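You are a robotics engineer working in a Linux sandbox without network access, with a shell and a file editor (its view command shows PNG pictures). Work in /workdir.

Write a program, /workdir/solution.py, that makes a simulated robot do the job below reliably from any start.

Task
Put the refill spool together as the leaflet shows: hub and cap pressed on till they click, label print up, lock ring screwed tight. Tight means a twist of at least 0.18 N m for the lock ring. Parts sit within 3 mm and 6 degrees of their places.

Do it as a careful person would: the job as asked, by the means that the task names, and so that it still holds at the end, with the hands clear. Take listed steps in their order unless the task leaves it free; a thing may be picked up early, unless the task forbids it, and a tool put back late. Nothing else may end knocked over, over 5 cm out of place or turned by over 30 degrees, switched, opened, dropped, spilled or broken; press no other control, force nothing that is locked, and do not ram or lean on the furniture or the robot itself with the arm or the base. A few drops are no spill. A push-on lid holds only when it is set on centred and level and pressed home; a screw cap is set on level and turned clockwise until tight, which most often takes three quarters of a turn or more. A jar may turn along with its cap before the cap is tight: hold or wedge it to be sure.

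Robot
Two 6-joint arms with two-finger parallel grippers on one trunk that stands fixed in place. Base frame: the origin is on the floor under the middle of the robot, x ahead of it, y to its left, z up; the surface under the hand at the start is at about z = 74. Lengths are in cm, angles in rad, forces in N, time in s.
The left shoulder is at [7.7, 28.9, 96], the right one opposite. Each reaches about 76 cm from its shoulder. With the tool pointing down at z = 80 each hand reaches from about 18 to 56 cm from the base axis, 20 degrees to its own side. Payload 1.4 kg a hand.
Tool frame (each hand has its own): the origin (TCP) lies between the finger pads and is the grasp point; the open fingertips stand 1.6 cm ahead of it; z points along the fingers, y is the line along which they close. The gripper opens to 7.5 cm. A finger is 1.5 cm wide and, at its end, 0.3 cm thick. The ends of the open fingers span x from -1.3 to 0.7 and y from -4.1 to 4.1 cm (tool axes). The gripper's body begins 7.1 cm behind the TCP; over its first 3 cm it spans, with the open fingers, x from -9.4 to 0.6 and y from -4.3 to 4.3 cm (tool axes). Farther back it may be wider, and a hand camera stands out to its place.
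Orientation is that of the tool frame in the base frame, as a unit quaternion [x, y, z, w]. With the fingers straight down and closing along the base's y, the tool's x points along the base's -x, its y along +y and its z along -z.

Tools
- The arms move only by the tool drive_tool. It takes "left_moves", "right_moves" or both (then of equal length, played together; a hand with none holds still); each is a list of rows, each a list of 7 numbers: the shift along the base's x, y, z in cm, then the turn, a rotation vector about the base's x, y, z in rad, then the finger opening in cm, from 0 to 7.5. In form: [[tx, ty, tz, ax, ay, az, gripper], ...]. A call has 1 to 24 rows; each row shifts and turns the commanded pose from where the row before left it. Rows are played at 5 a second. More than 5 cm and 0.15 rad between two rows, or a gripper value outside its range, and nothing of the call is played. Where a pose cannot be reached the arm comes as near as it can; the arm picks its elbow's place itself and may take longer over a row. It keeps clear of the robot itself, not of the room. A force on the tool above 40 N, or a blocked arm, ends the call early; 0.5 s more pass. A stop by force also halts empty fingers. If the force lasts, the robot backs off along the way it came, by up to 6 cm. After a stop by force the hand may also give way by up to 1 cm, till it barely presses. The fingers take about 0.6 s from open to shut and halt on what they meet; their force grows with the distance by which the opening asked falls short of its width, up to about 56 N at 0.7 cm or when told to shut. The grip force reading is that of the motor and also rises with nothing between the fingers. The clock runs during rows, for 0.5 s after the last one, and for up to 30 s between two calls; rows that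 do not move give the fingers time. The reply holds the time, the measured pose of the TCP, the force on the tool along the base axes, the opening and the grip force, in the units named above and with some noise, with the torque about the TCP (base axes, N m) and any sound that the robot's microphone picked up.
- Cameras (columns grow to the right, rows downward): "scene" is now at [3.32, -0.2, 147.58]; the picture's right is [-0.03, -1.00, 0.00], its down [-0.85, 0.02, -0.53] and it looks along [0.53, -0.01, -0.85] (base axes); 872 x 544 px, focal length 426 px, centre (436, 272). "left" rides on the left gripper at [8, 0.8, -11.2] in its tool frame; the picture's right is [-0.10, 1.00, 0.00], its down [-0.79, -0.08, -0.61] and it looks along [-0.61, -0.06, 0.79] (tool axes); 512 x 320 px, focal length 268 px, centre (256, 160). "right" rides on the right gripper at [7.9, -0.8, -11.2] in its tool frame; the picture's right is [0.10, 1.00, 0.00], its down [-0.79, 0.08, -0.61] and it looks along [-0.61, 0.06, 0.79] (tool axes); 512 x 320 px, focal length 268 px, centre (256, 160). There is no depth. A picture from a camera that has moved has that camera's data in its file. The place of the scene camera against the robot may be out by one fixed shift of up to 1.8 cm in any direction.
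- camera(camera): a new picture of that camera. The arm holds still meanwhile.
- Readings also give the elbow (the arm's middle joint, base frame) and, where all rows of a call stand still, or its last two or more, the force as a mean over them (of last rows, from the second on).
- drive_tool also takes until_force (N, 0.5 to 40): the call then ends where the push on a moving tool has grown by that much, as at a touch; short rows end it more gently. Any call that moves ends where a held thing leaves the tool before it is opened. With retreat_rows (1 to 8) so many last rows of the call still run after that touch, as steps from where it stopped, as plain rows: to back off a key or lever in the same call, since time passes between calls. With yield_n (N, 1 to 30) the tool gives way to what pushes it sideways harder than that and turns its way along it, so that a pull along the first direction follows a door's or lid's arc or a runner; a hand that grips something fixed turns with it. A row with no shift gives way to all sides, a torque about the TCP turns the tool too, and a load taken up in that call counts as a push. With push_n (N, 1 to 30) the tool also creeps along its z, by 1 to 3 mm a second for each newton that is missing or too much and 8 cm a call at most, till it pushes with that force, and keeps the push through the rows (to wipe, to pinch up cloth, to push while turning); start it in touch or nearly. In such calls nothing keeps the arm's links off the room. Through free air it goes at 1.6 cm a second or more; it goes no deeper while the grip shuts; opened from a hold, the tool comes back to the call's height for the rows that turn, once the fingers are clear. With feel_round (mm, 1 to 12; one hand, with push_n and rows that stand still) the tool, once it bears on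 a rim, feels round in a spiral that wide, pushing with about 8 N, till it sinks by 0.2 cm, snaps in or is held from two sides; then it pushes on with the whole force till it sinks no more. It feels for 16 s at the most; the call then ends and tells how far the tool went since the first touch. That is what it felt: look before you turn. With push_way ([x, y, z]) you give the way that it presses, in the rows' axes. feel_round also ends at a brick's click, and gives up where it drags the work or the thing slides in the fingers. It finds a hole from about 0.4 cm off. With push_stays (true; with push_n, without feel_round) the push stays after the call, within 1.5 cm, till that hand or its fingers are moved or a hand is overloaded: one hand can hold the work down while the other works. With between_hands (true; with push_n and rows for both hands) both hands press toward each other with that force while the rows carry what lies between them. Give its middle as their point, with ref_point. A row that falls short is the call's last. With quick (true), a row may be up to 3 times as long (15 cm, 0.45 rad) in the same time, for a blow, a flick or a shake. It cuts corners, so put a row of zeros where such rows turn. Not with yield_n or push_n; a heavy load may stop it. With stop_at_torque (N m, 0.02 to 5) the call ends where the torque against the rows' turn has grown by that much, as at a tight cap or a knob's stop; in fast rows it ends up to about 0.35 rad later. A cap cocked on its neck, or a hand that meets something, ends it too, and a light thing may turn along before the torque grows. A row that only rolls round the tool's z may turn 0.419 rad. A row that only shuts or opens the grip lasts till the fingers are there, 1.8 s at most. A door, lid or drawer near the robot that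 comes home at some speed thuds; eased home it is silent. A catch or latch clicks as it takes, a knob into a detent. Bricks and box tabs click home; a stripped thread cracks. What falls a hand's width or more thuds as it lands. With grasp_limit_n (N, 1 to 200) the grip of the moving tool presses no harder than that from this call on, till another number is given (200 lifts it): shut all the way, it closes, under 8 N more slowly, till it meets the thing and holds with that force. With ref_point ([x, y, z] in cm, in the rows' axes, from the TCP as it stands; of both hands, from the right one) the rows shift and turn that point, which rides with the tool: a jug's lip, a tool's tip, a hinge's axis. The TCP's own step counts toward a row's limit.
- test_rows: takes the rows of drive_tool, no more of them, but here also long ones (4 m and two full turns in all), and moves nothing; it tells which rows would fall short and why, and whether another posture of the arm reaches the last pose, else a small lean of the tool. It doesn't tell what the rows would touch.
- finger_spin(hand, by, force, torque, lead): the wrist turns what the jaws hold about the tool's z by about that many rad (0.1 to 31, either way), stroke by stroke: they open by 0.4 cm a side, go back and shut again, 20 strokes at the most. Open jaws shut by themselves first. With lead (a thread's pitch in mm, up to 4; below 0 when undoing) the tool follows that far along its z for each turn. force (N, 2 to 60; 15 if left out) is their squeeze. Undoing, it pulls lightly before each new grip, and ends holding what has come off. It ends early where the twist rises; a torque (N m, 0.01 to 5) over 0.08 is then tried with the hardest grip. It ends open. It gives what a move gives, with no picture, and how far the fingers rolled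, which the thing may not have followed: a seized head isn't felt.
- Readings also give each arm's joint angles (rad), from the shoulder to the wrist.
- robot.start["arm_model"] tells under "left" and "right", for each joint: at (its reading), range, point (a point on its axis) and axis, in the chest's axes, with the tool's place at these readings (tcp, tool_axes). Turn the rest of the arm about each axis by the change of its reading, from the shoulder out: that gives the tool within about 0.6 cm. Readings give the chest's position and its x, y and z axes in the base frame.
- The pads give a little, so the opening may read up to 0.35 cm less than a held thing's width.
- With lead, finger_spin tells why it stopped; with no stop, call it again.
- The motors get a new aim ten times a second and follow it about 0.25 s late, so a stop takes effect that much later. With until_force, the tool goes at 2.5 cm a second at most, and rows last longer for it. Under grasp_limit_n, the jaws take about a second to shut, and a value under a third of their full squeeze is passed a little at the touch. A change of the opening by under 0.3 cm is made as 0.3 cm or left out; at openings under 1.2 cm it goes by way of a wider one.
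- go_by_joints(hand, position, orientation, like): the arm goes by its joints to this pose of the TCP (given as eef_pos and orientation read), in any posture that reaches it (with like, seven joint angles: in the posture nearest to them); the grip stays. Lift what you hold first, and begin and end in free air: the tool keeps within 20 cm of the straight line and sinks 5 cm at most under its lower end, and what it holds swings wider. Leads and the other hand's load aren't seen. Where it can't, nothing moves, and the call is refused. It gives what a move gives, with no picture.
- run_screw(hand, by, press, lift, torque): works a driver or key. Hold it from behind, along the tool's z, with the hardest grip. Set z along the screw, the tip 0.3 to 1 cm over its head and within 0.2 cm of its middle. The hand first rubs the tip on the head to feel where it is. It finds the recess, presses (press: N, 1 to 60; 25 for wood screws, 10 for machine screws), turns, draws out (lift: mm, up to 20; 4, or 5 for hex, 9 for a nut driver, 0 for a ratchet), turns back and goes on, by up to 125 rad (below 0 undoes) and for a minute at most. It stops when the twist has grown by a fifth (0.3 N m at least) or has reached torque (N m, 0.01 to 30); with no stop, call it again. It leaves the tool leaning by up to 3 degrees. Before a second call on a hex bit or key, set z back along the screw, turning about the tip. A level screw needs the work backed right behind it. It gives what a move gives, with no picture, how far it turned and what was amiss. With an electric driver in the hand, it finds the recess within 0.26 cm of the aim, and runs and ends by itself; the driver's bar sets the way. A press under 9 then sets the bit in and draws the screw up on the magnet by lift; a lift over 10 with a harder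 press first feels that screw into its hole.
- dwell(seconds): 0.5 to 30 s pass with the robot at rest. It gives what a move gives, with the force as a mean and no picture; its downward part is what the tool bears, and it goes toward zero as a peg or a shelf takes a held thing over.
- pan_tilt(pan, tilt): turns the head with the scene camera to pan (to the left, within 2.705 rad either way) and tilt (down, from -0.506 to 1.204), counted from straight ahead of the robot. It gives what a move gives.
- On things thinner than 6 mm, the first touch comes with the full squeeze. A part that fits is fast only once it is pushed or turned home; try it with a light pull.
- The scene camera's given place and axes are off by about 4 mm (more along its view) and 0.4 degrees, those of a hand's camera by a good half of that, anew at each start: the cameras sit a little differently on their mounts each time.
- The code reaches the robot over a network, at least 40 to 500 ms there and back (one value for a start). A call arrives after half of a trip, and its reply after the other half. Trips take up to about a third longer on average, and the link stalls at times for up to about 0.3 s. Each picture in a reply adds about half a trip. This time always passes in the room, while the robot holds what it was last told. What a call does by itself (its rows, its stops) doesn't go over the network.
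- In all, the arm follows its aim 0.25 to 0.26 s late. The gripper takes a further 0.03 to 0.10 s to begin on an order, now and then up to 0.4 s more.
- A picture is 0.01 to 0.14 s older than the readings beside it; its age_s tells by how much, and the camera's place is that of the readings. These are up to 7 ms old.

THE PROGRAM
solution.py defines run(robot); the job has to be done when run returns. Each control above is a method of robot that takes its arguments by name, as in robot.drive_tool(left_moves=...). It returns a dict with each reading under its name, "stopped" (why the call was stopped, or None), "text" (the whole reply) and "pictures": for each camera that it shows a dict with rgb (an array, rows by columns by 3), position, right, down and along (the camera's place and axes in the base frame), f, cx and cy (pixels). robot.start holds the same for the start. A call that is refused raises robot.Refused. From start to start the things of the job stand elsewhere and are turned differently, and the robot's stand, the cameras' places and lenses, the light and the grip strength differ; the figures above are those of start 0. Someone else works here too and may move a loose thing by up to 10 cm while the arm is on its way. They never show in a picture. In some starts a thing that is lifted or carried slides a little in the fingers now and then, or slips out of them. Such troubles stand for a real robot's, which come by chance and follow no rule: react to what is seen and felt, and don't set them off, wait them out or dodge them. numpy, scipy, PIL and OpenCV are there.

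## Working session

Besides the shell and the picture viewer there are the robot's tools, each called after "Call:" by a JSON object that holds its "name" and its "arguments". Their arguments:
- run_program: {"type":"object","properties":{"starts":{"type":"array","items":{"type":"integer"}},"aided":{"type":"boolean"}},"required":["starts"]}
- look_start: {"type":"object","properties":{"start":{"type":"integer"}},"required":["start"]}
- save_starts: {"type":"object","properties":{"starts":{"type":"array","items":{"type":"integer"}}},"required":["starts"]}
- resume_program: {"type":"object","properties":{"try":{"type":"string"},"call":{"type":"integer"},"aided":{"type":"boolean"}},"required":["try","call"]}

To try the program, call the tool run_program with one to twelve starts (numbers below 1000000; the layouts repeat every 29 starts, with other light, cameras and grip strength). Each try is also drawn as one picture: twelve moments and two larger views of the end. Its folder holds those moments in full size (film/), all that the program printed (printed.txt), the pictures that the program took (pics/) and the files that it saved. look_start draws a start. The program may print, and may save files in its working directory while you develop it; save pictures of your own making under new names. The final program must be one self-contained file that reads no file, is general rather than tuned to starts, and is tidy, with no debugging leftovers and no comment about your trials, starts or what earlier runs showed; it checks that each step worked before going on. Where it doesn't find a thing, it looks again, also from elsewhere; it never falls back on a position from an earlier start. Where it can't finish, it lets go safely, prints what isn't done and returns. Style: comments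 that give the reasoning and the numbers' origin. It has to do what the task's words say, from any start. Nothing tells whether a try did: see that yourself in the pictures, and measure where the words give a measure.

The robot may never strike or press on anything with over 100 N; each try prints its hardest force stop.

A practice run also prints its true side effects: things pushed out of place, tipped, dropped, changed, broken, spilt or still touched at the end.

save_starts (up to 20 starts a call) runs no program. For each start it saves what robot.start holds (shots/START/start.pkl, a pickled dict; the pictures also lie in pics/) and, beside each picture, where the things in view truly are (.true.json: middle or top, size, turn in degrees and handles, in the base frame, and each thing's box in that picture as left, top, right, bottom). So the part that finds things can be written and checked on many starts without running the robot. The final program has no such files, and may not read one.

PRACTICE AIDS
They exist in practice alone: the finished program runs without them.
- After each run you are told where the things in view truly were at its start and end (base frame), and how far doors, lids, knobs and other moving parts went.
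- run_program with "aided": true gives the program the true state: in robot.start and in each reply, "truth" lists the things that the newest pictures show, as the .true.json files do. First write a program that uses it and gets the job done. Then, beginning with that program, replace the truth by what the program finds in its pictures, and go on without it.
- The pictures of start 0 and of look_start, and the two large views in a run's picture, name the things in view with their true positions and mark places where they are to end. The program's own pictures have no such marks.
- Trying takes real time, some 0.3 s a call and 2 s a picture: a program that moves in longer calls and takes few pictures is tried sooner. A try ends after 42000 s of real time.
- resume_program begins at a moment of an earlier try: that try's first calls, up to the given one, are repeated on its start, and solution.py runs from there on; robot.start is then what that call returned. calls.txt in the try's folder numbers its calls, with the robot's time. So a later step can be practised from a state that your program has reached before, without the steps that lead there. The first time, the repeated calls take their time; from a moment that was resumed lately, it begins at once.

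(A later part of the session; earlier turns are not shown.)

```bash
cd /workdir && cat src/30_vision.py; cat dev/dbg.py dev/e2.py dev/e4.py dev/sum.py dev/build.py dev/sub.py dev/calls.py dev/show.py
```

```text
# ---------------------------------------------------------------------------
# Seeing. Colour only says where to search, as glare and colour cast shift it;
# a place comes from laying the part's outline on the picture's edges.
# ---------------------------------------------------------------------------

def colour_mask(hsv, colour):
    hue, sat, val = np.moveaxis(hsv, -1, 0)

    def hues(low, high):
        return (hue - low) % 360 < high - low
    rules = {
        "red": lambda: hues(-20, 13) & (sat > .25),
        "orange": lambda: hues(3, 42) & ((sat > .58) | (val > 225) & (sat > .12)),
        "yellow": lambda: hues(40, 68) & ((sat > .55) | (val > 235) & (sat > .3)),
        "blue": lambda: hues(200, 245) & (sat > .35),
        "white": lambda: (sat < .22) & (val > 140),
        "grey": lambda: (sat < .22) | hues(190, 260) & (sat < .35) | (val < 25),
        "dark": lambda: ((sat < .24) | hues(190, 260) & (sat < .4) | (val < 25)) & (val < 150),
        "green": lambda: hues(85, 185) & (sat > .1),
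        "wood": lambda: hues(20, 56) & (sat > .14) & (sat < .58) & (val > 50)}
    return rules[colour]().astype(np.float32)


def sample(image, pixels):
    """Values of the image at pixels[..., 2]; zero outside it."""
    flat = np.clip(pixels, -1e4, 1e4).astype(np.float32).reshape(len(pixels), -1, 2)
    out = [cv2.remap(image, x[..., 0], x[..., 1], cv2.INTER_LINEAR)
           for x in np.split(flat, range(30000, len(flat), 30000))]
    return np.concatenate(out).reshape(pixels.shape[:-1] + image.shape[2:])


def camera_pose(picture):
    u, _, v = np.linalg.svd(np.c_[picture["right"], picture["down"], picture["along"]])
    return Pose(picture["position"], u @ v)


class View:
    """A picture, its camera, and what is known to stand in the way in it."""

    def __init__(self, picture, pose):
        self.pose, self.f = pose, picture["f"]
        self.centre = np.array([picture["cx"], picture["cy"]]) - .5
        self.rgb = picture["rgb"].astype(np.float32)
        self.hsv = cv2.cvtColor(cv2.GaussianBlur(self.rgb, (0, 0), .7), cv2.COLOR_RGB2HSV)
        self.free = np.ones(self.rgb.shape[:2], np.float32)
        self.free[:2] = self.free[-2:] = self.free[:, :2] = self.free[:, -2:] = 0
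        self.masks = {}
        self.solids = []            # (part, pose) of things that may hide others
        self.riders = []            # (part, height over the thing that is sought)
        # The way of the edge at each pixel, as a doubled angle so that light
        # to dark and dark to light count alike. Slopes under 3 levels a pixel
        # are grain.
        smooth = cv2.GaussianBlur(self.rgb, (0, 0), .8)
        gx, gy = (cv2.Sobel(smooth, -1, *d, scale=1 / 8) for d in ((1, 0), (0, 1)))
        xx, xy, yy = dot(gx, gx), dot(gx, gy), dot(gy, gy)
        self.grain = np.dstack([xx - yy, 2 * xy]) / (xx + yy + 9)[..., None]

    def project(self, points):
        c = (points - self.pose.p) @ self.pose.R
        return self.f * c[..., :2] / np.maximum(c[..., 2:], .1) + self.centre

    def mask_out(self, corners):
        """Leave the convex body with these corners out of account."""
        hull = cv2.convexHull(np.clip(self.project(corners), -3e3, 3e3).astype(np.int32))
        cv2.fillConvexPoly(self.free, hull, 0)
        cv2.polylines(self.free, [hull], True, 0, 3)

    def in_sight(self, points, part, place):
        seen = np.ones(len(points), bool)
        for other, pose in self.solids + [(p, place.raised(h)) for p, h in self.riders]:
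            if other is not part:
                seen &= ~other.hides(pose.inv(points), pose.inv(self.pose.p))
        return seen

    def normals(self, at, along):
        t = unit(self.project(at + .01 * along) - self.project(at))
        return np.c_[t[:, 1], -t[:, 0]]

    def outline(self, part, pose, windows=True):
        """Visible edge points (base frame) and their normals in the picture."""
        at, along, out = part.edges(pose.inv(self.pose.p), windows)
        seen = self.in_sight(pose(at + .08 * out), part, pose)
        return pose(at[seen]), self.normals(pose(at[seen]), along[seen] @ pose.R.T)

    def agreement(self, grain, points, normals):
        """Mean match of the picture's edges, for each row of points."""
        pixels = self.project(points)
        way = np.c_[normals[:, 0] ** 2 - normals[:, 1] ** 2, 2 * normals[:, 0] * normals[:, 1]]
        free = sample(self.free, pixels)
        return ((dot(sample(grain, pixels), way) * free).sum(1)
                / np.maximum(free.sum(1), .3 * len(normals) + 1))

    def share(self, mask, points):
        """The share of each row of points that has the mask's colour."""
        pixels = self.project(points)
        free = sample(self.free, pixels)
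        return (sample(mask, pixels) * free).sum(1) / np.maximum(free.sum(1), 3)

    def find_edges(self, pixels, normals, reach):
        """The best edge within reach (px) along each normal, and its weight."""
        s = np.arange(-reach - 1, reach + 1.01, .5)
        line = pixels[:, None] + s[:, None] * normals[:, None]
        across = np.c_[-normals[:, 1], normals[:, 0]][:, None]
        colours = sum(sample(self.rgb, line + k * across) for k in (-1, 0, 1)) / 3
        step = np.linalg.norm(colours[:, 3:] - colours[:, :-3], axis=-1)
        s = (s[3:] + s[:-3])[1:-1] / 2
        before, peak, after = step[:, :-2], step[:, 1:-1], step[:, 2:]
        merit = peak * (peak >= before) * (peak >= after) * np.exp(-.5 * (s / reach) ** 2)
        best = np.arange(len(pixels)), merit.argmax(1)
        bend = np.minimum(before - 2 * peak + after, -1e-6)[best]
        shift = s[best[1]] + np.clip(.25 * (before - after)[best] / bend, -.25, .25)
        weight = np.minimum(peak[best] / 25, 1) * (merit[best] > 3)
        return pixels + shift[:, None] * normals, weight * (sample(self.free, line).min(1) > .99)

    def fit(self, outline, guess, spread, reaches, start):
        """The pose that lays outline(pose) on the edges.

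        spread is how far the guess may be off: three shifts (cm) along the
        base's axes and three turns (rad) about its own."""
        prior, pose = np.diag(1 / np.square(spread)), start
        prior[3:, 3:] = guess.R @ prior[3:, 3:] @ guess.R.T
        for reach in reaches:
            at, normals = outline(pose)
            if len(at) < 8:
                break
            edge, weight = self.find_edges(self.project(at), normals, reach)
            own = pose.inv(at)
            for _ in range(4):
                at = pose(own)
                c = (at - self.pose.p) @ self.pose.R
                miss = dot(edge - self.project(at), normals)
                slope = np.c_[normals, -dot(normals, c[:, :2]) / c[:, 2]] * self.f / c[:, 2:]
                slope = slope @ self.pose.R.T
                J = np.c_[slope, np.cross(at - pose.p, slope)]
                # An edge is good to about 0.7 px; far misses are other edges.
                w = weight / (1 + (miss / max(.7, reach / 4)) ** 2) ** 2 / .7 ** 2
                info = J.T @ (J * w[:, None]) + prior
                back = np.r_[guess.p - pose.p, rotvec(guess.R @ pose.R.T)]
                d = np.linalg.solve(info, J.T @ (w * miss) + prior @ back)
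                pose = Pose(pose.p + d[:3], turn(d[3:]) @ pose.R)
        return pose

    def refine(self, part, guess, spread, reaches=(6, 4, 2.5, 2, 2)):
        """The best fit near a guess. Rims lie close together in a picture and
        a fit may lock on the wrong one, so it is begun from several places."""
        ray, best = unit(guess.p - self.pose.p), Sighting(guess, 0.)
        spread = [*spread[:5], spread[5] if part.windows else .002]     # no spin shows
        for deep, high in ((0, 0), (-1, 0), (1, 0), (0, -.5), (0, .5), (-1.5, .5), (1.5, -.5)):
            start = guess.moved((ray * deep + UP * high) * spread[2])
            pose = self.fit(lambda p: self.outline(part, p), guess, spread, reaches, start)
            best = better(best, Sighting(pose, self.score(part, pose)))
            if best.score > .9:
                break
        return best

    def score(self, part, pose):
        """From 0 to 1: how well edges and colour bear out the part there."""
        at, normals = self.outline(part, pose)
        face = pose(part.surface(pose.inv(self.pose.p)))
        face = face[self.in_sight(face, part, pose)]
        if len(at) < 8 or len(face) < 2:
            return 0.
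        colour = self.share(self.coloured(part.colour), face[None])[0]
        return float(self.agreement(self.grain, at[None], normals)[0] * min(1, .35 + 1.3 * colour))

    def coloured(self, colour):
        if colour not in self.masks:
            self.masks[colour] = colour_mask(self.hsv, colour)
        return self.masks[colour]

    def search(self, part, around, reach, spread, accept=lambda pose: True):
        """The best sighting of the part within reach (x, y) of a pose."""
        step = .35
        grid = np.stack(np.meshgrid(*(np.arange(-r, r + .01, step) for r in np.ones(2) * reach),
                                    0), -1).reshape(-1, 3)
        mask = self.coloured(part.colour)
        blur = .6 * step * self.f / np.linalg.norm(around.p - self.pose.p)
        grain = cv2.GaussianBlur(self.grain, (0, 0), max(blur, .8))
        merit = np.zeros(len(grid))
        # The outline changes little within a tile of 6 cm.
        tiles, tile_of = np.unique(np.round(grid / 6), axis=0, return_inverse=True)
        for k in range(len(tiles)):
            rows = np.flatnonzero(tile_of.ravel() == k)
            middle = grid[rows].mean(0)
            pose, shifts = around.moved(middle), (grid[rows] - middle)[:, None]
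            face = pose(part.surface(pose.inv(self.pose.p)))
            face = face[self.in_sight(face, part, pose)]
            colour = self.share(mask, face + shifts) if len(face) else np.zeros(len(rows))
            likely = colour > .2
            if likely.any():
                at, normals = self.outline(part, pose, windows=False)
                if len(at) >= 8:
                    edges = self.agreement(grain, at + shifts[likely], normals)
                    merit[rows[likely]] = edges * np.minimum(1, colour[likely] / .7)
        best = Sighting(around, 0.)
        for _ in range(4):
            k = merit.argmax()
            if merit[k] <= 0 or best.score > .8:
                break
            merit[np.linalg.norm(grid - grid[k], axis=1) < .9] = 0
            pose = around.moved(grid[k])
            if part.windows:
                pose = max((pose.spun(a) for a in np.arange(0, SECTOR, .07)),
                           key=lambda p: self.window_match(part, p, grain))
            if accept(pose):
                best = better(best, self.refine(part, pose, spread, reaches=(9, 6, 4, 2.5, 2, 2)))
            else:
                merit[np.linalg.norm(grid - grid[k], axis=1) < part.radius] = 0
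        return best

    def likeliest(self, part, poses, shifts):
        """Of these poses, each with each shift, the one nearest to the edges."""
        grain, options = cv2.GaussianBlur(self.grain, (0, 0), 2), [(-1, poses[0])]
        for pose in poses:
            at, normals = self.outline(part, pose)
            if len(at) >= 8:
                match = self.agreement(grain, at + shifts[:, None], normals)
                options.append((match.max(), pose.moved(shifts[match.argmax()])))
        return max(options, key=lambda option: option[0])[1]

    def window_match(self, part, pose, grain):
        """Windows are told by their colour and by their edges."""
        at, normals = self.outline(part, pose)
        mask = self.coloured(part.colour)
        a = np.arange(6) * SECTOR
        spokes, holes = self.share(mask, pose(polar(4.9, np.array([a + SECTOR / 2, a]), PLATE)))
        return self.agreement(grain, at[None], normals)[0] + .1 * (spokes - holes)


Sighting = namedtuple("Sighting", "pose score")


def better(old, new, by=0.):
    return new if new.score > old.score + by else old


# The fingers in the tool frame, from their outline in the hand cameras: height
# along z, thickness behind the pad, and the pad's rear edge along x.
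FINGER_FRONT = .67
FINGER_Z = np.array([1.4, .8, 0., -1.5, -3., -4.5, -5.5])
FINGER_THICK = np.array([.19, .32, .44, .72, 1.35, 1.96, 2.35])
FINGER_REAR = np.array([-.5, -1.12, -1.76, -2.74, -3.72, -4.7, -5.4])
NIB = np.array([0, 0, 1.6])         # the middle between the fingers' ends


def finger_edges(opening, z):
    """For each finger: its outer front edge and its pad's rear edge."""
    thick, rear = (np.interp(-z, -FINGER_Z, v) for v in (FINGER_THICK, FINGER_REAR))
    return [(np.c_[FINGER_FRONT + 0 * z, s * (opening / 2 + thick), z],
             np.c_[rear, s * opening / 2 + 0 * z, z]) for s in (-1, 1)]


def mask_gripper(view, tool, opening):
    for low, high in ((1.45, -1.5), (-1.5, -5.5), (-5.5, -7.5)):
        for front, rear in finger_edges(opening, np.array([low, high])):
            pad = np.c_[front[:, 0], rear[:, 1:]]
            view.mask_out(tool(np.r_[front, rear, pad]))
    view.mask_out(tool([(x, y, z) for x in (.7, -9) for y in (-6.2, 6.2) for z in (-5.8, -9)]))


def finger_outline(view, tool, opening):
    z = np.arange(1.2, -5, -.15)
    at, ahead = (tool(np.concatenate(sum(finger_edges(opening, z + d), ()))) for d in (0, .02))
    return at, view.normals(at, unit(ahead - at))


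def find_fingers(view, tool, opening):
    """How far the fingers seem from their place (tool axes), and the match."""
    def match(pose, shifts, grain):
        at, normals = finger_outline(view, pose, opening)
        return view.agreement(grain, at + shifts[:, None], normals)
    grid = np.array(list(product(np.arange(-1.05, 1.06, .15), repeat=3)))
    rough = tool.moved(grid[match(tool, grid, cv2.GaussianBlur(view.grain, (0, 0), 1.5)).argmax()])
    pose = view.fit(lambda p: finger_outline(view, p, opening), tool, [.4] * 3 + [.004] * 3,
                    (5, 3, 2, 2), rough)
    return tool.inv(pose.p), match(pose, np.zeros((1, 3)), view.grain)[0]
import pickle
np.set_printoptions(suppress=True,linewidth=200,precision=2)
TN={'lower flange':LOWER,'refill hub':HUB,'filament refill':REFILL,'upper flange':UPPER,'label ring':LABEL,'lock ring':RING,'desiccant cartridge':CARTRIDGE,'hub cap':CAP}
def tpose(t): return Pose([*t['centre'][:2],t['foot_top_z'][0]],turn(UP*np.radians(t['yaw']+30)))
class Spy:
    def __init__(s,robot):
        s.r=robot; s.start=robot.start; s.Refused=robot.Refused; s.log=[]; s.truth={}; s.see(robot.start); s.n=0; s.npic=0
    def see(s,r):
        for t in r.get('truth') or []:
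            if t['name'] in TN: s.truth[TN[t['name']]]=t
    def __getattr__(s,name):
        def f(**k):
            r=getattr(s.r,name)(**k); s.see(r); G['out']+=[f"{s.n+1} HEARD {r['heard']}\n"] if r.get('heard') else []; s.n+=1; s.npic+=name=='camera'; s.log.append((name,k,{a:b for a,b in r.items() if a!='pictures'})); return r
        return f
    def tt(s,*parts):
        return ' | '.join(f"{p.name[:6]} {s.truth[p]['centre']} tilt {s.truth[p]['tilt']} yaw {s.truth[p]['yaw']}" for p in parts)
def extra(r):
    keys=('time_s','left','right','chest','head')
    return ' / '.join(l for l in r['text'].split('\n') if not l.startswith(keys))
def state(a,tag=''):
    print(f"{tag:10s} p{a.tool.p} lean{np.degrees(-a.tool.axis[:2])} F{a.force} T{np.array(a.reply[a.side+'_ft_torque'])} op {a.opening} gf {a.reply[a.side+'_grip_force']} t {a.reply['time_s']} {extra(a.reply)[:300]}")
G={'fits':[],'out':[]}
_view=Arm.view
def _v(self,*a):
    v=G['view']=_view(self,*a); G['tool']=self.tool; G['opening']=self.opening; return v
Arm.view=_v
def dump():
    open('debug.txt','w').write(''.join(G['out']))
    pickle.dump(G['job'].robot.log,open('log.pkl','wb')); pickle.dump(G['fits'],open('fits.pkl','wb'))
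def log(tag,*a):
    job=G['job']; spy=job.robot; out=[]
    for x in a:
        if isinstance(x,Part):
            t=spy.truth.get(x); out.append(x.name[:6]+(f" true {tpose(t).p} t{t['tilt']}" if t else ''))
        elif isinstance(x,Sighting) and x.pose is None: out.append('none')
        elif isinstance(x,Sighting): out.append(f"s{x.score:.2f} {x.pose.p} lean{np.degrees(x.pose.axis[:2])}")
        elif isinstance(x,(float,list,np.ndarray)): out.append(str(np.round(np.array(x,float),2)))
        else: out.append(str(x))
    arm=job.arm; r=arm.reply
    S=[x for x in a if isinstance(x,Sighting)]
    if S and tag!='survey' and S[0].pose is not None and 'view' in G:
        v=G['view']; P=[x for x in a if isinstance(x,Part)][0]
        G['fits'].append(dict(n=spy.n,tag=tag,part=P.name,pose=(S[0].pose.p,S[0].pose.R),score=S[0].score,pic=spy.npic,cam=(v.pose.p,v.pose.R),f=v.f,tool=(G['tool'].p,G['tool'].R),opening=G['opening'],solids=[(q.name,w.p,w.R) for q,w in v.solids]+[(q.name,S[0].pose.raised(h).p,S[0].pose.R) for q,h in v.riders],truth={q.name:t for q,t in spy.truth.items()}))
    if tag=='aim':
        P=a[0]; g=HUB if HUB in job.fitted else LOWER; b=(arm.tool@job.in_hand).p-job.seat(P); t=tpose(spy.truth[P]).p-tpose(spy.truth[g]).p-UP*(SEATS[P]-SEATS[g]) if P in spy.truth else b*np.nan
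        out=[P.name[:6],f'believed {b} true {t} err {np.linalg.norm((b-t)[:2]):.2f} lean {np.degrees((arm.tool@job.in_hand).axis[:2])} t{spy.truth[P]["tilt"] if P in spy.truth else ""}']
    if tag in('shut','press','state'): out.append(f"p{arm.tool.p} F{arm.force} Tz {r[arm.side+'_ft_torque'][2]} op {arm.opening} gf {r[arm.side+'_grip_force']} {extra(r)[:200]}")
    G['out'].append(' '.join([f"{spy.n:3d} {arm.side[0]} {tag}",*out])+'\n')
def begin(robot):
    job=G['job']=Job(Spy(robot)); return job
def snapshot(job):
    P=lambda p:(p.p,p.R)
    arms=[{k:(P(v) if isinstance(v,Pose) else v) for k,v in a.__dict__.items() if k not in('robot','chain','ear')} for a in job.arms]
    s=dict(arms=arms,arm=job.arms.index(job.arm),where={p.name:P(w) for p,w in job.where.items()},fitted=[p.name for p in job.fitted],held=job.held and job.held.name,in_hand=P(job.in_hand),rims=job.rims,unsnapped=job.ear.unsnapped,table=(job.table.rgb.astype(np.uint8),job.table.f,job.table.centre+.5,P(job.table.pose)),start=dict(job.robot.start))
    pickle.dump(s,open(f'snap{job.robot.n}.pkl','wb')); G['out'].append(f'SNAP {job.robot.n}\n')
def restore(robot,s):
    s=pickle.load(open(s,'rb')); spy=Spy(robot); spy.start=s['start']; job=G['job']=Job(spy); N={p.name:p for p in PARTS}
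    for a,d in zip(job.arms,s['arms']):
        a.__dict__.update(d); a.read=Pose(*a.read)
    job.arm=job.arms[s['arm']]; job.where={N[n]:Pose(*w) for n,w in s['where'].items()}; job.fitted=[N[n] for n in s['fitted']]
    job.held=N.get(s['held']); job.in_hand=Pose(*s['in_hand']); job.rims=s['rims']; job.ear.unsnapped=s.get('unsnapped',False)
    if 'table' in s: rgb,f,c,p=s['table']; job.table=View(dict(rgb=rgb,f=f,cx=c[0],cy=c[1]),Pose(*p))
    return job
_run=run; _Job=Job
class Job(_Job):
    def __init__(self,robot):
        super().__init__(robot); G['job']=self
    def persist(self,step,*parts):
        log('STEP',*parts); super().persist(step,*parts); snapshot(self)
def run(robot):
    try: _run(Spy(robot))
    finally: dump()
# drop test: each listed part is let go once, somewhere on its way to the spool
DROP=set(DROP_PARTS)
_bring=Job.bring_over
def bring(self,part,spin=None):
    if part in DROP:
        DROP.discard(part); arm=self.arm
        rng=np.random.default_rng(int(abs(self.robot.start['left_eef_pos'][0]*100))+PARTS.index(part))
        R=self.choose_set_down(self.seat(part),5,self.fitted,spin).R
        top=max(SEATS[p]+p.height for p in self.fitted)-SEATS[part]
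        goal=self.over_spool(R,top+3); h=self.safe_height(goal); share=rng.uniform(*SHARE)
        g=between(arm.tool,goal,share); g=Pose(np.r_[g.p[:2],h],g.R)
        if part.radius<3 and part is not RING and TOPPLE:
            g=Pose(g.p+UP*1.5,turn(heading(rng.uniform(0,7))*.75)@g.R)
            for _ in range(20):
                if arm.joints_for(g,0) is not None: break
                g=Pose(g.p,turn(heading(rng.uniform(0,7))*.75)@tool_axes(arm.bearing(g.p)))
        arm.travel(arm.in_reach(g),h,2.5)
        arm.set_grip(arm.opening+1.5); arm.set_grip(0)
        log('DROP',part,share)
        raise Setback('test drop')
    return _bring(self,part,spin)
Job.bring_over=bring
import sys,glob,re
for run in sys.argv[1:]:
  for d in sorted(glob.glob(f'/workdir/runs/{run}*'),key=lambda s:int(s.split('start')[1])):
    try: L=open(d+'/debug.txt').read().split('\n')
    except: print(d,'no debug'); continue
    o=[]
    for l in L:
        w=l.split()
        if len(w)<3: continue
        if w[2]=='grasp':
            t=abs(float(l.split('[')[1].split()[1])); o.append(f'g{t:.2f}'.replace('0.','.') if t>.01 else 'g')
        elif w[2]=='STEP' and len(w)>3: o.append('|'+w[3][:3].upper())
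        elif w[2]=='aim': o.append('a'+re.search(r'err (\S+)',l).group(1).replace('0.','.'))
        elif w[2]=='SETBACK': o.append(f'<<{w[0]} '+' '.join(w[3:])[:70]+'>>')
        elif w[1]=='HEARD': o.append('*'+' '.join(w[2:])+f'@{w[0]}')
    print(d.split('/')[-1],' '.join(o),'n',[l.split()[0] for l in L if l[:3].strip().isdigit()][-1])
"""python3 dev/build.py [main file]: joins src/[0-8]*.py and an optional experiment into solution.py"""
import glob,sys
t=''.join(open(f).read() for f in sorted(glob.glob('/workdir/src/[0-8]*.py')))
for f in sys.argv[1:]: t+='\n\n'+open(f).read()
open('/workdir/solution.py','w').write(t)
def sub(f,a,b):
    f='/workdir/src/'+[x for x in __import__('os').listdir('/workdir/src') if x.startswith(str(f))][0]
    t=open(f).read(); assert t.count(a)==1,(f,a,t.count(a)); open(f,'w').write(t.replace(a,b))
"""python3 dev/calls.py RUN a b : calls a..b of a run"""
import pickle,numpy as np,sys,glob
np.set_printoptions(suppress=True,linewidth=200,precision=2)
L=pickle.load(open(glob.glob(f'/workdir/runs/{sys.argv[1]}*/log.pkl')[0],'rb'))
for i in range(int(sys.argv[2]),min(int(sys.argv[3]),len(L))+1):
    n,k,r=L[i-1]
    if n!='drive_tool': print(i,n); continue
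    s='left' if 'left_moves' in k else 'right'; m=np.array(k[s+'_moves']); t=m[:,:6].sum(0)
    print(i,s[0],len(m),t[:3],np.degrees(t[3:]).round(1),m[-1,6],*[f'{a}={b}' for a,b in k.items() if 'moves' not in a and a!='push_way'],'->',r[s+'_eef_pos'],r[s+'_wrist_force'],r[s+'_opening'],(r['stopped'] or '')[:60],r.get('heard') or '')
"""python3 dev/show.py RUN cols scale n1 n2 ... : the pictures at these call numbers with their fits -> /tmp/z.png"""
exec(open('/workdir/dev/lib.py').read())
F=load_fits(sys.argv[1]); tile([whole([f for f in F if f['n']==int(n)],float(sys.argv[3])) for n in sys.argv[4:]],int(sys.argv[2]))
```

```bash
cd /workdir && python3 dev/sum.py 028; grep -n -E "survey|SETBACK|DROP|hunt|grasp|aside" runs/028_start8/debug.txt | sed -n 9,60p | cut -c1-190; echo; grep -n -E "survey|SETBACK|DROP|hunt|grasp|aside" runs/028_start9/debug.txt | sed -n 9,60p | cut -c1-190
```

```text
028_start7 |LOW g |HUB g <<78 the hub has slipped out of the fingers>> <<113 the hub does not stay in its place>> g <<144 test drop>> g.14 a.08 *snap@190 |REF g a.13 |UPP g <<269 the right arm was stopped: stopped in row 3 (right hand): the held thi>> g.07 a.02 |LAB g <<342 the right arm was stopped: stopped in row 7 (right hand): the held thi>> g.14 a.09 |LOC g a.07 |DES g <<649 test drop>> g a.20 |CAP g *thud@722 <<723 test drop>> <<750 the cap lies where no hand can take it>> g.70 g.70 <<853 the fingers were stopped above the cap>> g.70 g a.11 *snap@959 n 959
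028_start8 |LOW g |HUB g <<90 test drop>> g a.27 *snap@147 |REF g a.20 |UPP g a.11 |LAB g a.12 |LOC g a.01 |DES g.28 *thud@568 <<569 test drop>> g.70 <<613 the left arm was stopped: stopped in row 3 (left hand): the arm was bl>> g.70 <<660 the left arm was stopped: stopped in row 2 (left hand): the arm was bl>> g.07 a.06 |CAP g.28 <<741 test drop>> g.35 <<797 the cap is not in sight>> <<820 the cap is not in sight>> <<843 the cap is not in sight>> <<887 the cap is not in sight>> <<910 the cap is not in sight>> n 910
028_start9 |LOW g |HUB g <<93 test drop>> g.70 g <<201 the fingers were stopped above the hub>> g <<244 the fingers were stopped above the hub>> g <<296 the fingers were stopped above the hub>> g <<359 the fingers were stopped above the hub>> g <<416 the fingers were stopped above the hub>> n 416
20: 33 l grasp [-1.39  0.   -1.  ]
30: 74 l grasp [-0.04  0.   -1.  ]
34: 90 l DROP hub true [40.8 26.4 74.2] t10 0.17
35: 90 l SETBACK test drop
37: 97 l survey hub true [40.8 26.4 74.2] t10 s0.84 [40.21 25.99 74.11] lean[9.56 0.68]
42:112 l grasp [-0.83  0.   -1.  ]
65:168 l grasp [ 0.2  0.  -1. ]
84:224 r grasp [0.44 0.   1.  ]
104:268 r grasp [-0.08  0.   -1.  ]
124:313 r grasp [ 0.27  0.   -1.  ]
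191:555 l grasp [-0.12  0.28 -1.  ]
196:569 l DROP desicc true [61.8 13.5 73.6] t90 0.25
197:569 l SETBACK test drop
199:575 l survey desicc true [61.8 13.5 73.6] t90 s0.79 [61.76 13.37 74.18] lean[-18.97 -19.79]
204:589 l grasp [-0.56  0.7  -1.  ]
208:599 l aside -0.86 False
211:613 l SETBACK the left arm was stopped: stopped in row 3 (left hand): the arm was blocked (arm near the robot's body); the commanded pose is now the measured one
213:621 l survey desicc true [25.   1.8 73.8] t90 s0.83 [24.01 -0.9  75.48] lean[13.78 55.56]
216:632 l grasp [-1.79  0.7  -1.  ]
220:640 l aside -0.86 False
223:660 l SETBACK the left arm was stopped: stopped in row 2 (left hand): the arm was blocked (arm near the robot's body); the commanded pose is now the measured one
225:668 l survey desicc true [25.3  8.4 74. ] t0 s0.93 [26.14  8.33 74.48] lean[-17.82  -4.89]
229:680 r grasp [ 0.88  0.07 -1.  ]
251:728 r grasp [-0.02  0.28 -1.  ]
255:741 r DROP cap true [ 59.7 -11.3  73.9] t90 0.59
256:741 r SETBACK test drop
258:748 r survey cap true [ 59.7 -11.3  73.9] t90 s0.79 [ 58.22 -12.19  75.92] lean[46.45 33.54]
261:756 r grasp [ 0.6   0.35 -1.  ]
265:767 r aside 1.9 False
270:797 l SETBACK the cap is not in sight
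272:804 l survey cap true [26.   7.  73.6] t90 s0.91 [26.55  6.46 75.73] lean[-46.41   8.65]
276:820 l SETBACK the cap is not in sight
278:827 l survey cap true [26.   7.  73.6] t90 s0.91 [26.55  6.46 75.72] lean[-46.4    8.58]
282:843 l SETBACK the cap is not in sight
284:850 l survey cap true [26.   7.  73.6] t90 s0.91 [26.55  6.46 75.72] lean[-46.43   8.76]
291:887 l SETBACK the cap is not in sight
293:894 l survey cap true [26.   7.  73.6] t90 s0.91 [26.55  6.46 75.73] lean[-46.39   8.58]
297:910 l SETBACK the cap is not in sight

20: 36 l grasp [-2.1  0.  -1. ]
30: 77 l grasp [-0.03  0.   -1.  ]
34: 93 l DROP hub true [33.6 14.7 73.6] t91 0.54
35: 93 l SETBACK test drop
37:100 l survey hub true [33.6 14.7 73.6] t91 s0.73 [ 42.66 -31.8   77.8 ] lean[-26.87  20.64]
44:132 l grasp [-0.01  0.7  -1.  ]
48:142 l aside -0.89 False
55:181 r grasp [ 1.04  0.   -1.  ]
56:201 r SETBACK the fingers were stopped above the hub
58:208 r survey hub true [22.9 -3.3 74. ] t0 s0.77 [23.34 -3.12 73.95] lean[-15.11   1.85]
62:224 l grasp [-1.12  0.   -1.  ]
63:244 l SETBACK the fingers were stopped above the hub
65:251 l survey hub true [22.9 -3.3 74. ] t0 s0.77 [23.34 -3.12 73.94] lean[-15.06   2.01]
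69:276 r grasp [ 1.8  0.  -1. ]
70:296 r SETBACK the fingers were stopped above the hub
72:303 r survey hub true [22.9 -3.3 74. ] t0 s0.77 [23.34 -3.11 73.95] lean[-15.11   1.86]
78:339 l grasp [-1.88  0.   -1.  ]
79:359 l SETBACK the fingers were stopped above the hub
81:366 l survey hub true [22.9 -3.3 74. ] t0 s0.77 [23.34 -3.12 73.95] lean[-15.08   1.88]
85:396 r grasp [ 2.55  0.   -1.  ]
86:416 r SETBACK the fingers were stopped above the hub
```

```bash
cd /workdir && sed -n 262,297p runs/028_start8/debug.txt | cut -c1-170; python3 dev/calls.py 028_start8 790 822 | cut -c1-200; cat dev/lib.py
```

```text
762 r state [ 0.11 -0.   -0.06] p[ 60.01 -12.2   76.55] F[-5.8 -2.1  1.4] Tz -0.01 op 5.95 gf 0.2 stops so far: 2
764 r shut p[ 60.23 -12.64  76.54] F[-3.4 -0.8  0.6] Tz -0.03 op 3.74 gf 47.8 stops so far: 2
767 r load cap true [ 59.4 -11.9  75.8] t91 s0.82 [ 58.78 -13.2   77.92] lean[43.24 37.6 ] [-0.28 -0.01  0.16]
767 r aside 1.9 False
771 r load cap true [26.4  7.3 75.7] t91 s0.93 [26.37  7.22 77.95] lean[-56.69   8.11] [-0.06 -0.13  0.03]
783 r spot cap true [26.   7.  73.6] t90 s0.92 [26.13  6.81 75.84] lean[-56.99   5.78]
790 l spot cap true [26.   7.  73.6] t90 s0.89 [26.23  5.96 75.94] lean[-57.04   5.4 ]
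797 l spot cap true [26.   7.  73.6] t90 s0.31 [22.58 17.47 74.7 ] lean[26.4  19.81]
797 l SETBACK the cap is not in sight
804 l spot upper  true [34.4 -3.4 78.2] t0 s0.84 [34.29 -3.79 77.21] lean[-0.1  -0.23]
804 l survey cap true [26.   7.  73.6] t90 s0.91 [26.55  6.46 75.73] lean[-46.41   8.65]
807 r spot cap true [26.   7.  73.6] t90 s0.88 [26.39  6.72 76.1 ] lean[-56.96   6.19]
813 l spot cap true [26.   7.  73.6] t90 s0.89 [26.25  5.94 75.96] lean[-57.05   5.28]
820 l spot cap true [26.   7.  73.6] t90 s0.35 [23.74 16.85 74.71] lean[24.25 18.43]
820 l SETBACK the cap is not in sight
827 l spot upper  true [34.4 -3.4 78.2] t0 s0.84 [34.3 -3.8 77.2] lean[-0.11 -0.22]
827 l survey cap true [26.   7.  73.6] t90 s0.91 [26.55  6.46 75.72] lean[-46.4    8.58]
830 r spot cap true [26.   7.  73.6] t90 s0.89 [26.38  6.71 76.08] lean[-56.96   6.19]
836 l spot cap true [26.   7.  73.6] t90 s0.88 [26.22  5.97 76.  ] lean[-57.04   5.37]
843 l spot cap true [26.   7.  73.6] t90 s0.36 [22.87 16.26 78.15] lean[-23.05 -17.63]
843 l SETBACK the cap is not in sight
850 l spot upper  true [34.4 -3.4 78.2] t0 s0.84 [34.3  -3.79 77.2 ] lean[-0.14 -0.2 ]
850 l survey cap true [26.   7.  73.6] t90 s0.91 [26.55  6.46 75.72] lean[-46.43   8.76]
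853 r spot cap true [26.   7.  73.6] t90 s0.89 [26.36  6.73 76.14] lean[-56.96   6.21]
859 l spot cap true [26.   7.  73.6] t90 s0.88 [26.24  5.98 76.  ] lean[-57.04   5.44]
866 l spot cap true [26.   7.  73.6] t90 s0.48 [17.28 -0.71 76.67] lean[ 22.51 -28.1 ]
873 r spot cap true [26.   7.  73.6] t90 s0.82 [26.49  7.15 75.63] lean[-56.92   6.54]
880 l spot cap true [26.   7.  73.6] t90 s0.89 [26.25  5.98 75.98] lean[-57.05   5.27]
887 l spot cap true [26.   7.  73.6] t90 s0.33 [21.08 15.72 76.65] lean[26.61 19.14]
887 l SETBACK the cap is not in sight
894 l spot upper  true [34.4 -3.4 78.2] t0 s0.84 [34.3  -3.8  77.21] lean[-0.13 -0.21]
894 l survey cap true [26.   7.  73.6] t90 s0.91 [26.55  6.46 75.73] lean[-46.39   8.58]
897 r spot cap true [26.   7.  73.6] t90 s0.89 [26.35  6.75 76.13] lean[-56.96   6.2 ]
903 l spot cap true [26.   7.  73.6] t90 s0.88 [26.21  6.01 75.99] lean[-57.06   5.14]
910 l spot cap true [26.   7.  73.6] t90 s0.36 [21.59 16.98 77.08] lean[13.23 36.9 ]
910 l SETBACK the cap is not in sight
790 camera
791 l 4 [ 1.9  -0.68 -3.85] [ -1.3 -18.9   2. ] 6.0 -> [24.13, 6.02, 82.95] [0.4, 0.4, 1.2] 5.98  
792 l 1 [ 0.7  -0.09 -1.74] [-0.4 -6.6  0.2] 6.0 -> [24.12, 6.02, 82.95] [0.6, 0.4, 1.1] 5.98  
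793 l 1 [ 0.71 -0.09 -1.74] [-0.4 -6.6  0.2] 6.0 -> [24.12, 6.03, 82.94] [0.5, 0.1, 0.9] 5.98  
794 l 1 [ 0.71 -0.1  -1.73] [-0.4 -6.6  0.2] 6.0 -> [24.11, 6.03, 82.94] [-0.2, 0.3, -0.3] 5.98  
795 l 1 [ 0.72 -0.1  -1.73] [-0.5 -6.6  0.2] 6.0 -> [24.11, 6.03, 82.93] [-1.5, 0.1, 0.5] 5.98  
796 l 1 [ 0.72 -0.1  -1.72] [-0.5 -6.6  0.2] 6.0 -> [24.11, 6.04, 82.93] [-0.2, -0.2, 1.4] 5.98  
797 camera
798 l 3 [0. 0. 0.] [0. 0. 0.] 6.0 -> [24.03, 6.14, 82.8] [-0.1, -1.0, 0.6] 5.98  
799 l 2 [0. 0. 0.] [0. 0. 0.] 6.98 -> [24.06, 6.14, 82.81] [-0.1, 0.8, 0.6] 6.97  
800 l 4 [ 0.27 -0.49  6.63] [-1.4 -0.7  0. ] 6.98 -> [24.17, 5.78, 88.65] [0.2, 0.1, -1.9] 6.97  
801 l 3 [0.   0.   4.86] [0. 0. 0.] 7.5 -> [24.3, 5.85, 93.44] [0.0, 0.4, -1.6] 7.48  
802 l 13 [ 0.84 44.27  4.69] [-10.9  30.9  51.7] 7.5 -> [25.05, 49.94, 98.62] [-1.0, -2.4, -1.8] 7.48  
803 l 2 [ 0.19 -0.24  0.27] [ 6.  -2.1  0.1] 7.5 -> [25.35, 49.84, 98.95] [0.9, 1.2, 1.7] 7.48  
804 camera
805 r 17 [-2.13 57.49 -9.9 ] [ -8.6 -16.9  36.3] 7.5 -> [23.1, 8.68, 89.4] [-1.4, -3.9, -0.8] 7.45  
806 r 3 [-0.17 -0.18 -3.88] [4.9 0.5 0.2] 7.5 -> [22.8, 8.69, 84.67] [-0.2, -0.2, 0.1] 7.45  
807 camera
808 r 6 [0.05 0.13 9.39] [ 0.1 -0.  -0. ] 7.5 -> [22.94, 8.68, 93.52] [-0.6, -1.2, -1.6] 7.45  
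809 r 17 [  2.21 -57.23   5.03] [  9.3  17.  -35.5] 7.5 -> [24.82, -48.06, 99.29] [-1.6, 2.1, -1.8] 7.45  
810 r 2 [ 0.47 -0.52 -0.5 ] [-5.7  0.6  0.4] 7.5 -> [25.56, -48.96, 98.73] [2.4, -1.4, 0.2] 7.45  
811 l 13 [ -2.51 -42.98 -10.44] [  8.2 -15.8 -52.8] 7.5 -> [22.67, 7.12, 88.35] [-0.4, 1.8, -1.1] 7.48  
812 l 3 [ 0.12 -0.13 -2.92] [-5.3  1.1 -0.1] 7.5 -> [22.94, 6.34, 85.88] [1.1, -2.0, 0.6] 7.48  
813 camera
814 l 4 [ 1.89 -0.54 -3.94] [ -1.9 -19.5   2.2] 6.0 -> [24.34, 5.97, 83.21] [0.7, -0.8, 1.1] 5.98  
815 l 1 [ 0.51 -0.06 -1.99] [-0.1 -5.3  0.4] 6.0 -> [24.34, 5.98, 83.21] [-0.2, -0.7, 1.3] 5.98  
816 l 1 [ 0.51 -0.07 -1.99] [-0.1 -5.3  0.4] 6.0 -> [24.33, 5.98, 83.2] [1.1, -0.3, -0.2] 5.98  
817 l 1 [ 0.52 -0.07 -1.98] [-0.1 -5.3  0.4] 6.0 -> [24.33, 5.98, 83.2] [-0.8, -0.9, 0.4] 5.98  
818 l 1 [ 0.52 -0.07 -1.98] [-0.  -5.3  0.5] 6.0 -> [24.32, 5.99, 83.19] [1.3, 0.6, 1.3] 5.98  
819 l 1 [ 0.53 -0.08 -1.97] [-0.1 -5.3  0.4] 6.0 -> [24.32, 5.99, 83.19] [0.7, 0.8, 1.5] 5.98  
820 camera
821 l 3 [0. 0. 0.] [0. 0. 0.] 6.0 -> [24.18, 6.08, 83.06] [0.5, 0.2, 1.4] 5.98  
822 l 2 [0. 0. 0.] [0. 0. 0.] 6.98 -> [24.23, 6.02, 83.06] [0.6, -0.5, 1.3] 6.97  
import glob,pickle,json,sys,time,os
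exec(compile(''.join(open(_f).read() for _f in sorted(glob.glob('/workdir/src/[0-8]*.py'))),'src','exec'))
from PIL import Image
np.set_printoptions(suppress=True,linewidth=160)
TN={'lower flange':LOWER,'refill hub':HUB,'filament refill':REFILL,'upper flange':UPPER,'label ring':LABEL,'lock ring':RING,'desiccant cartridge':CARTRIDGE,'hub cap':CAP}
def tpose(t): return Pose([*t['centre'][:2],t['foot_top_z'][0]],turn(UP*np.radians(t['yaw']+30)))
def hand_view(st,pic,c,mount=None):
    tool=Pose(st[c+'_eef_pos'],Rotation.from_quat(st[c+'_orientation']).as_matrix())
    v=View(pic,camera_pose(pic))
    if mount is None:
        p,_=v.fit(lambda p:finger_outline(v,p,st[c+'_opening']),tool,[.25]*3+[.004]*3,(12,8,5,3,2,2))
        mount=tool.inv(p.p)
    v.pose=v.pose.moved(-tool.R@mount)
    mask_gripper(v,tool,st[c+'_opening'])
    return v,tool,mount
def draw(view,part,pose,size=320,pad=12,text=''):
    X,_=view.outline(part,pose); uv=view.project(X if len(X) else pose.p[None])
    c=(uv.min(0)+uv.max(0))/2; r=(uv.max(0)-uv.min(0)).max()/2+pad; k=size/(2*r)
    M=np.array([[k,0,size/2-k*c[0]],[0,k,size/2-k*c[1]]])
    im=cv2.warpAffine((255*(view.rgb/255)**.8*(.75+.25*view.free[...,None])).astype(np.uint8),M,(size,size),flags=cv2.INTER_CUBIC)
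    for q in uv: cv2.circle(im,tuple(np.round((M@[*q,1])*4).astype(int)),3,(0,255,0),-1,cv2.LINE_AA,2)
    cv2.putText(im,text,(2,12),0,.45,(255,0,255))
    return im
def tile(ims,cols,out='/tmp/z.png'):
    ims=list(ims); ims+=[ims[0]*0]*(-len(ims)%cols)
    Image.fromarray(np.vstack([np.hstack(ims[i:i+cols]) for i in range(0,len(ims),cols)])).save(out)
def load_pic(run,n,cam=None):
    f=glob.glob(f'/workdir/runs/{run}*/pics/{n:03d}_{cam or "*"}.png')[0]; j=json.load(open(f[:-4]+'.json'))
    return f,j
BYNAME={p.name:p for p in PARTS}
def load_fits(run):
    out=[]
    for d in sorted(glob.glob(f'/workdir/runs/{run}*')):
        if not os.path.exists(d+'/fits.pkl'): continue
        pics=[f for f in sorted(glob.glob(d+'/pics/*.png')) if not os.path.basename(f).startswith('000')]
        for f in pickle.load(open(d+'/fits.pkl','rb')): f['file']=pics[f['pic']-1]; f['run']=os.path.basename(d); out.append(f)
    return out
def fit_view(f):
    v=View(dict(rgb=np.array(Image.open(f['file']).convert('RGB')),f=f['f'],cx=256,cy=160),Pose(*f['cam']))
    mask_gripper(v,Pose(*f['tool']),f['opening']); v.solids=[(BYNAME[n],Pose(p,R)) for n,p,R in f['solids']]
    return v,BYNAME[f['part']],Pose(*f['pose'])
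def whole(fs,scale=1):
    v=fit_view(fs[0])[0]; im=cv2.resize((255*(v.rgb/255)**.8).astype(np.uint8),None,fx=scale,fy=scale,interpolation=cv2.INTER_CUBIC); txt=str(fs[0]['n'])
    for f,c in zip(fs,[(0,255,0),(255,0,255),(0,255,255),(255,255,0)]*3):
        v,part,pose=fit_view(f); txt+=f" {f['tag']}:{part.name[:3]} {f['score']:.2f}"
        for q in v.project(v.outline(part,pose)[0]): cv2.circle(im,tuple(np.round(((q+.5)*scale-.5)*4).astype(int)),3,c,-1,cv2.LINE_AA,2)
    cv2.putText(im,txt,(2,12),0,.45,(255,0,0)); return im
```

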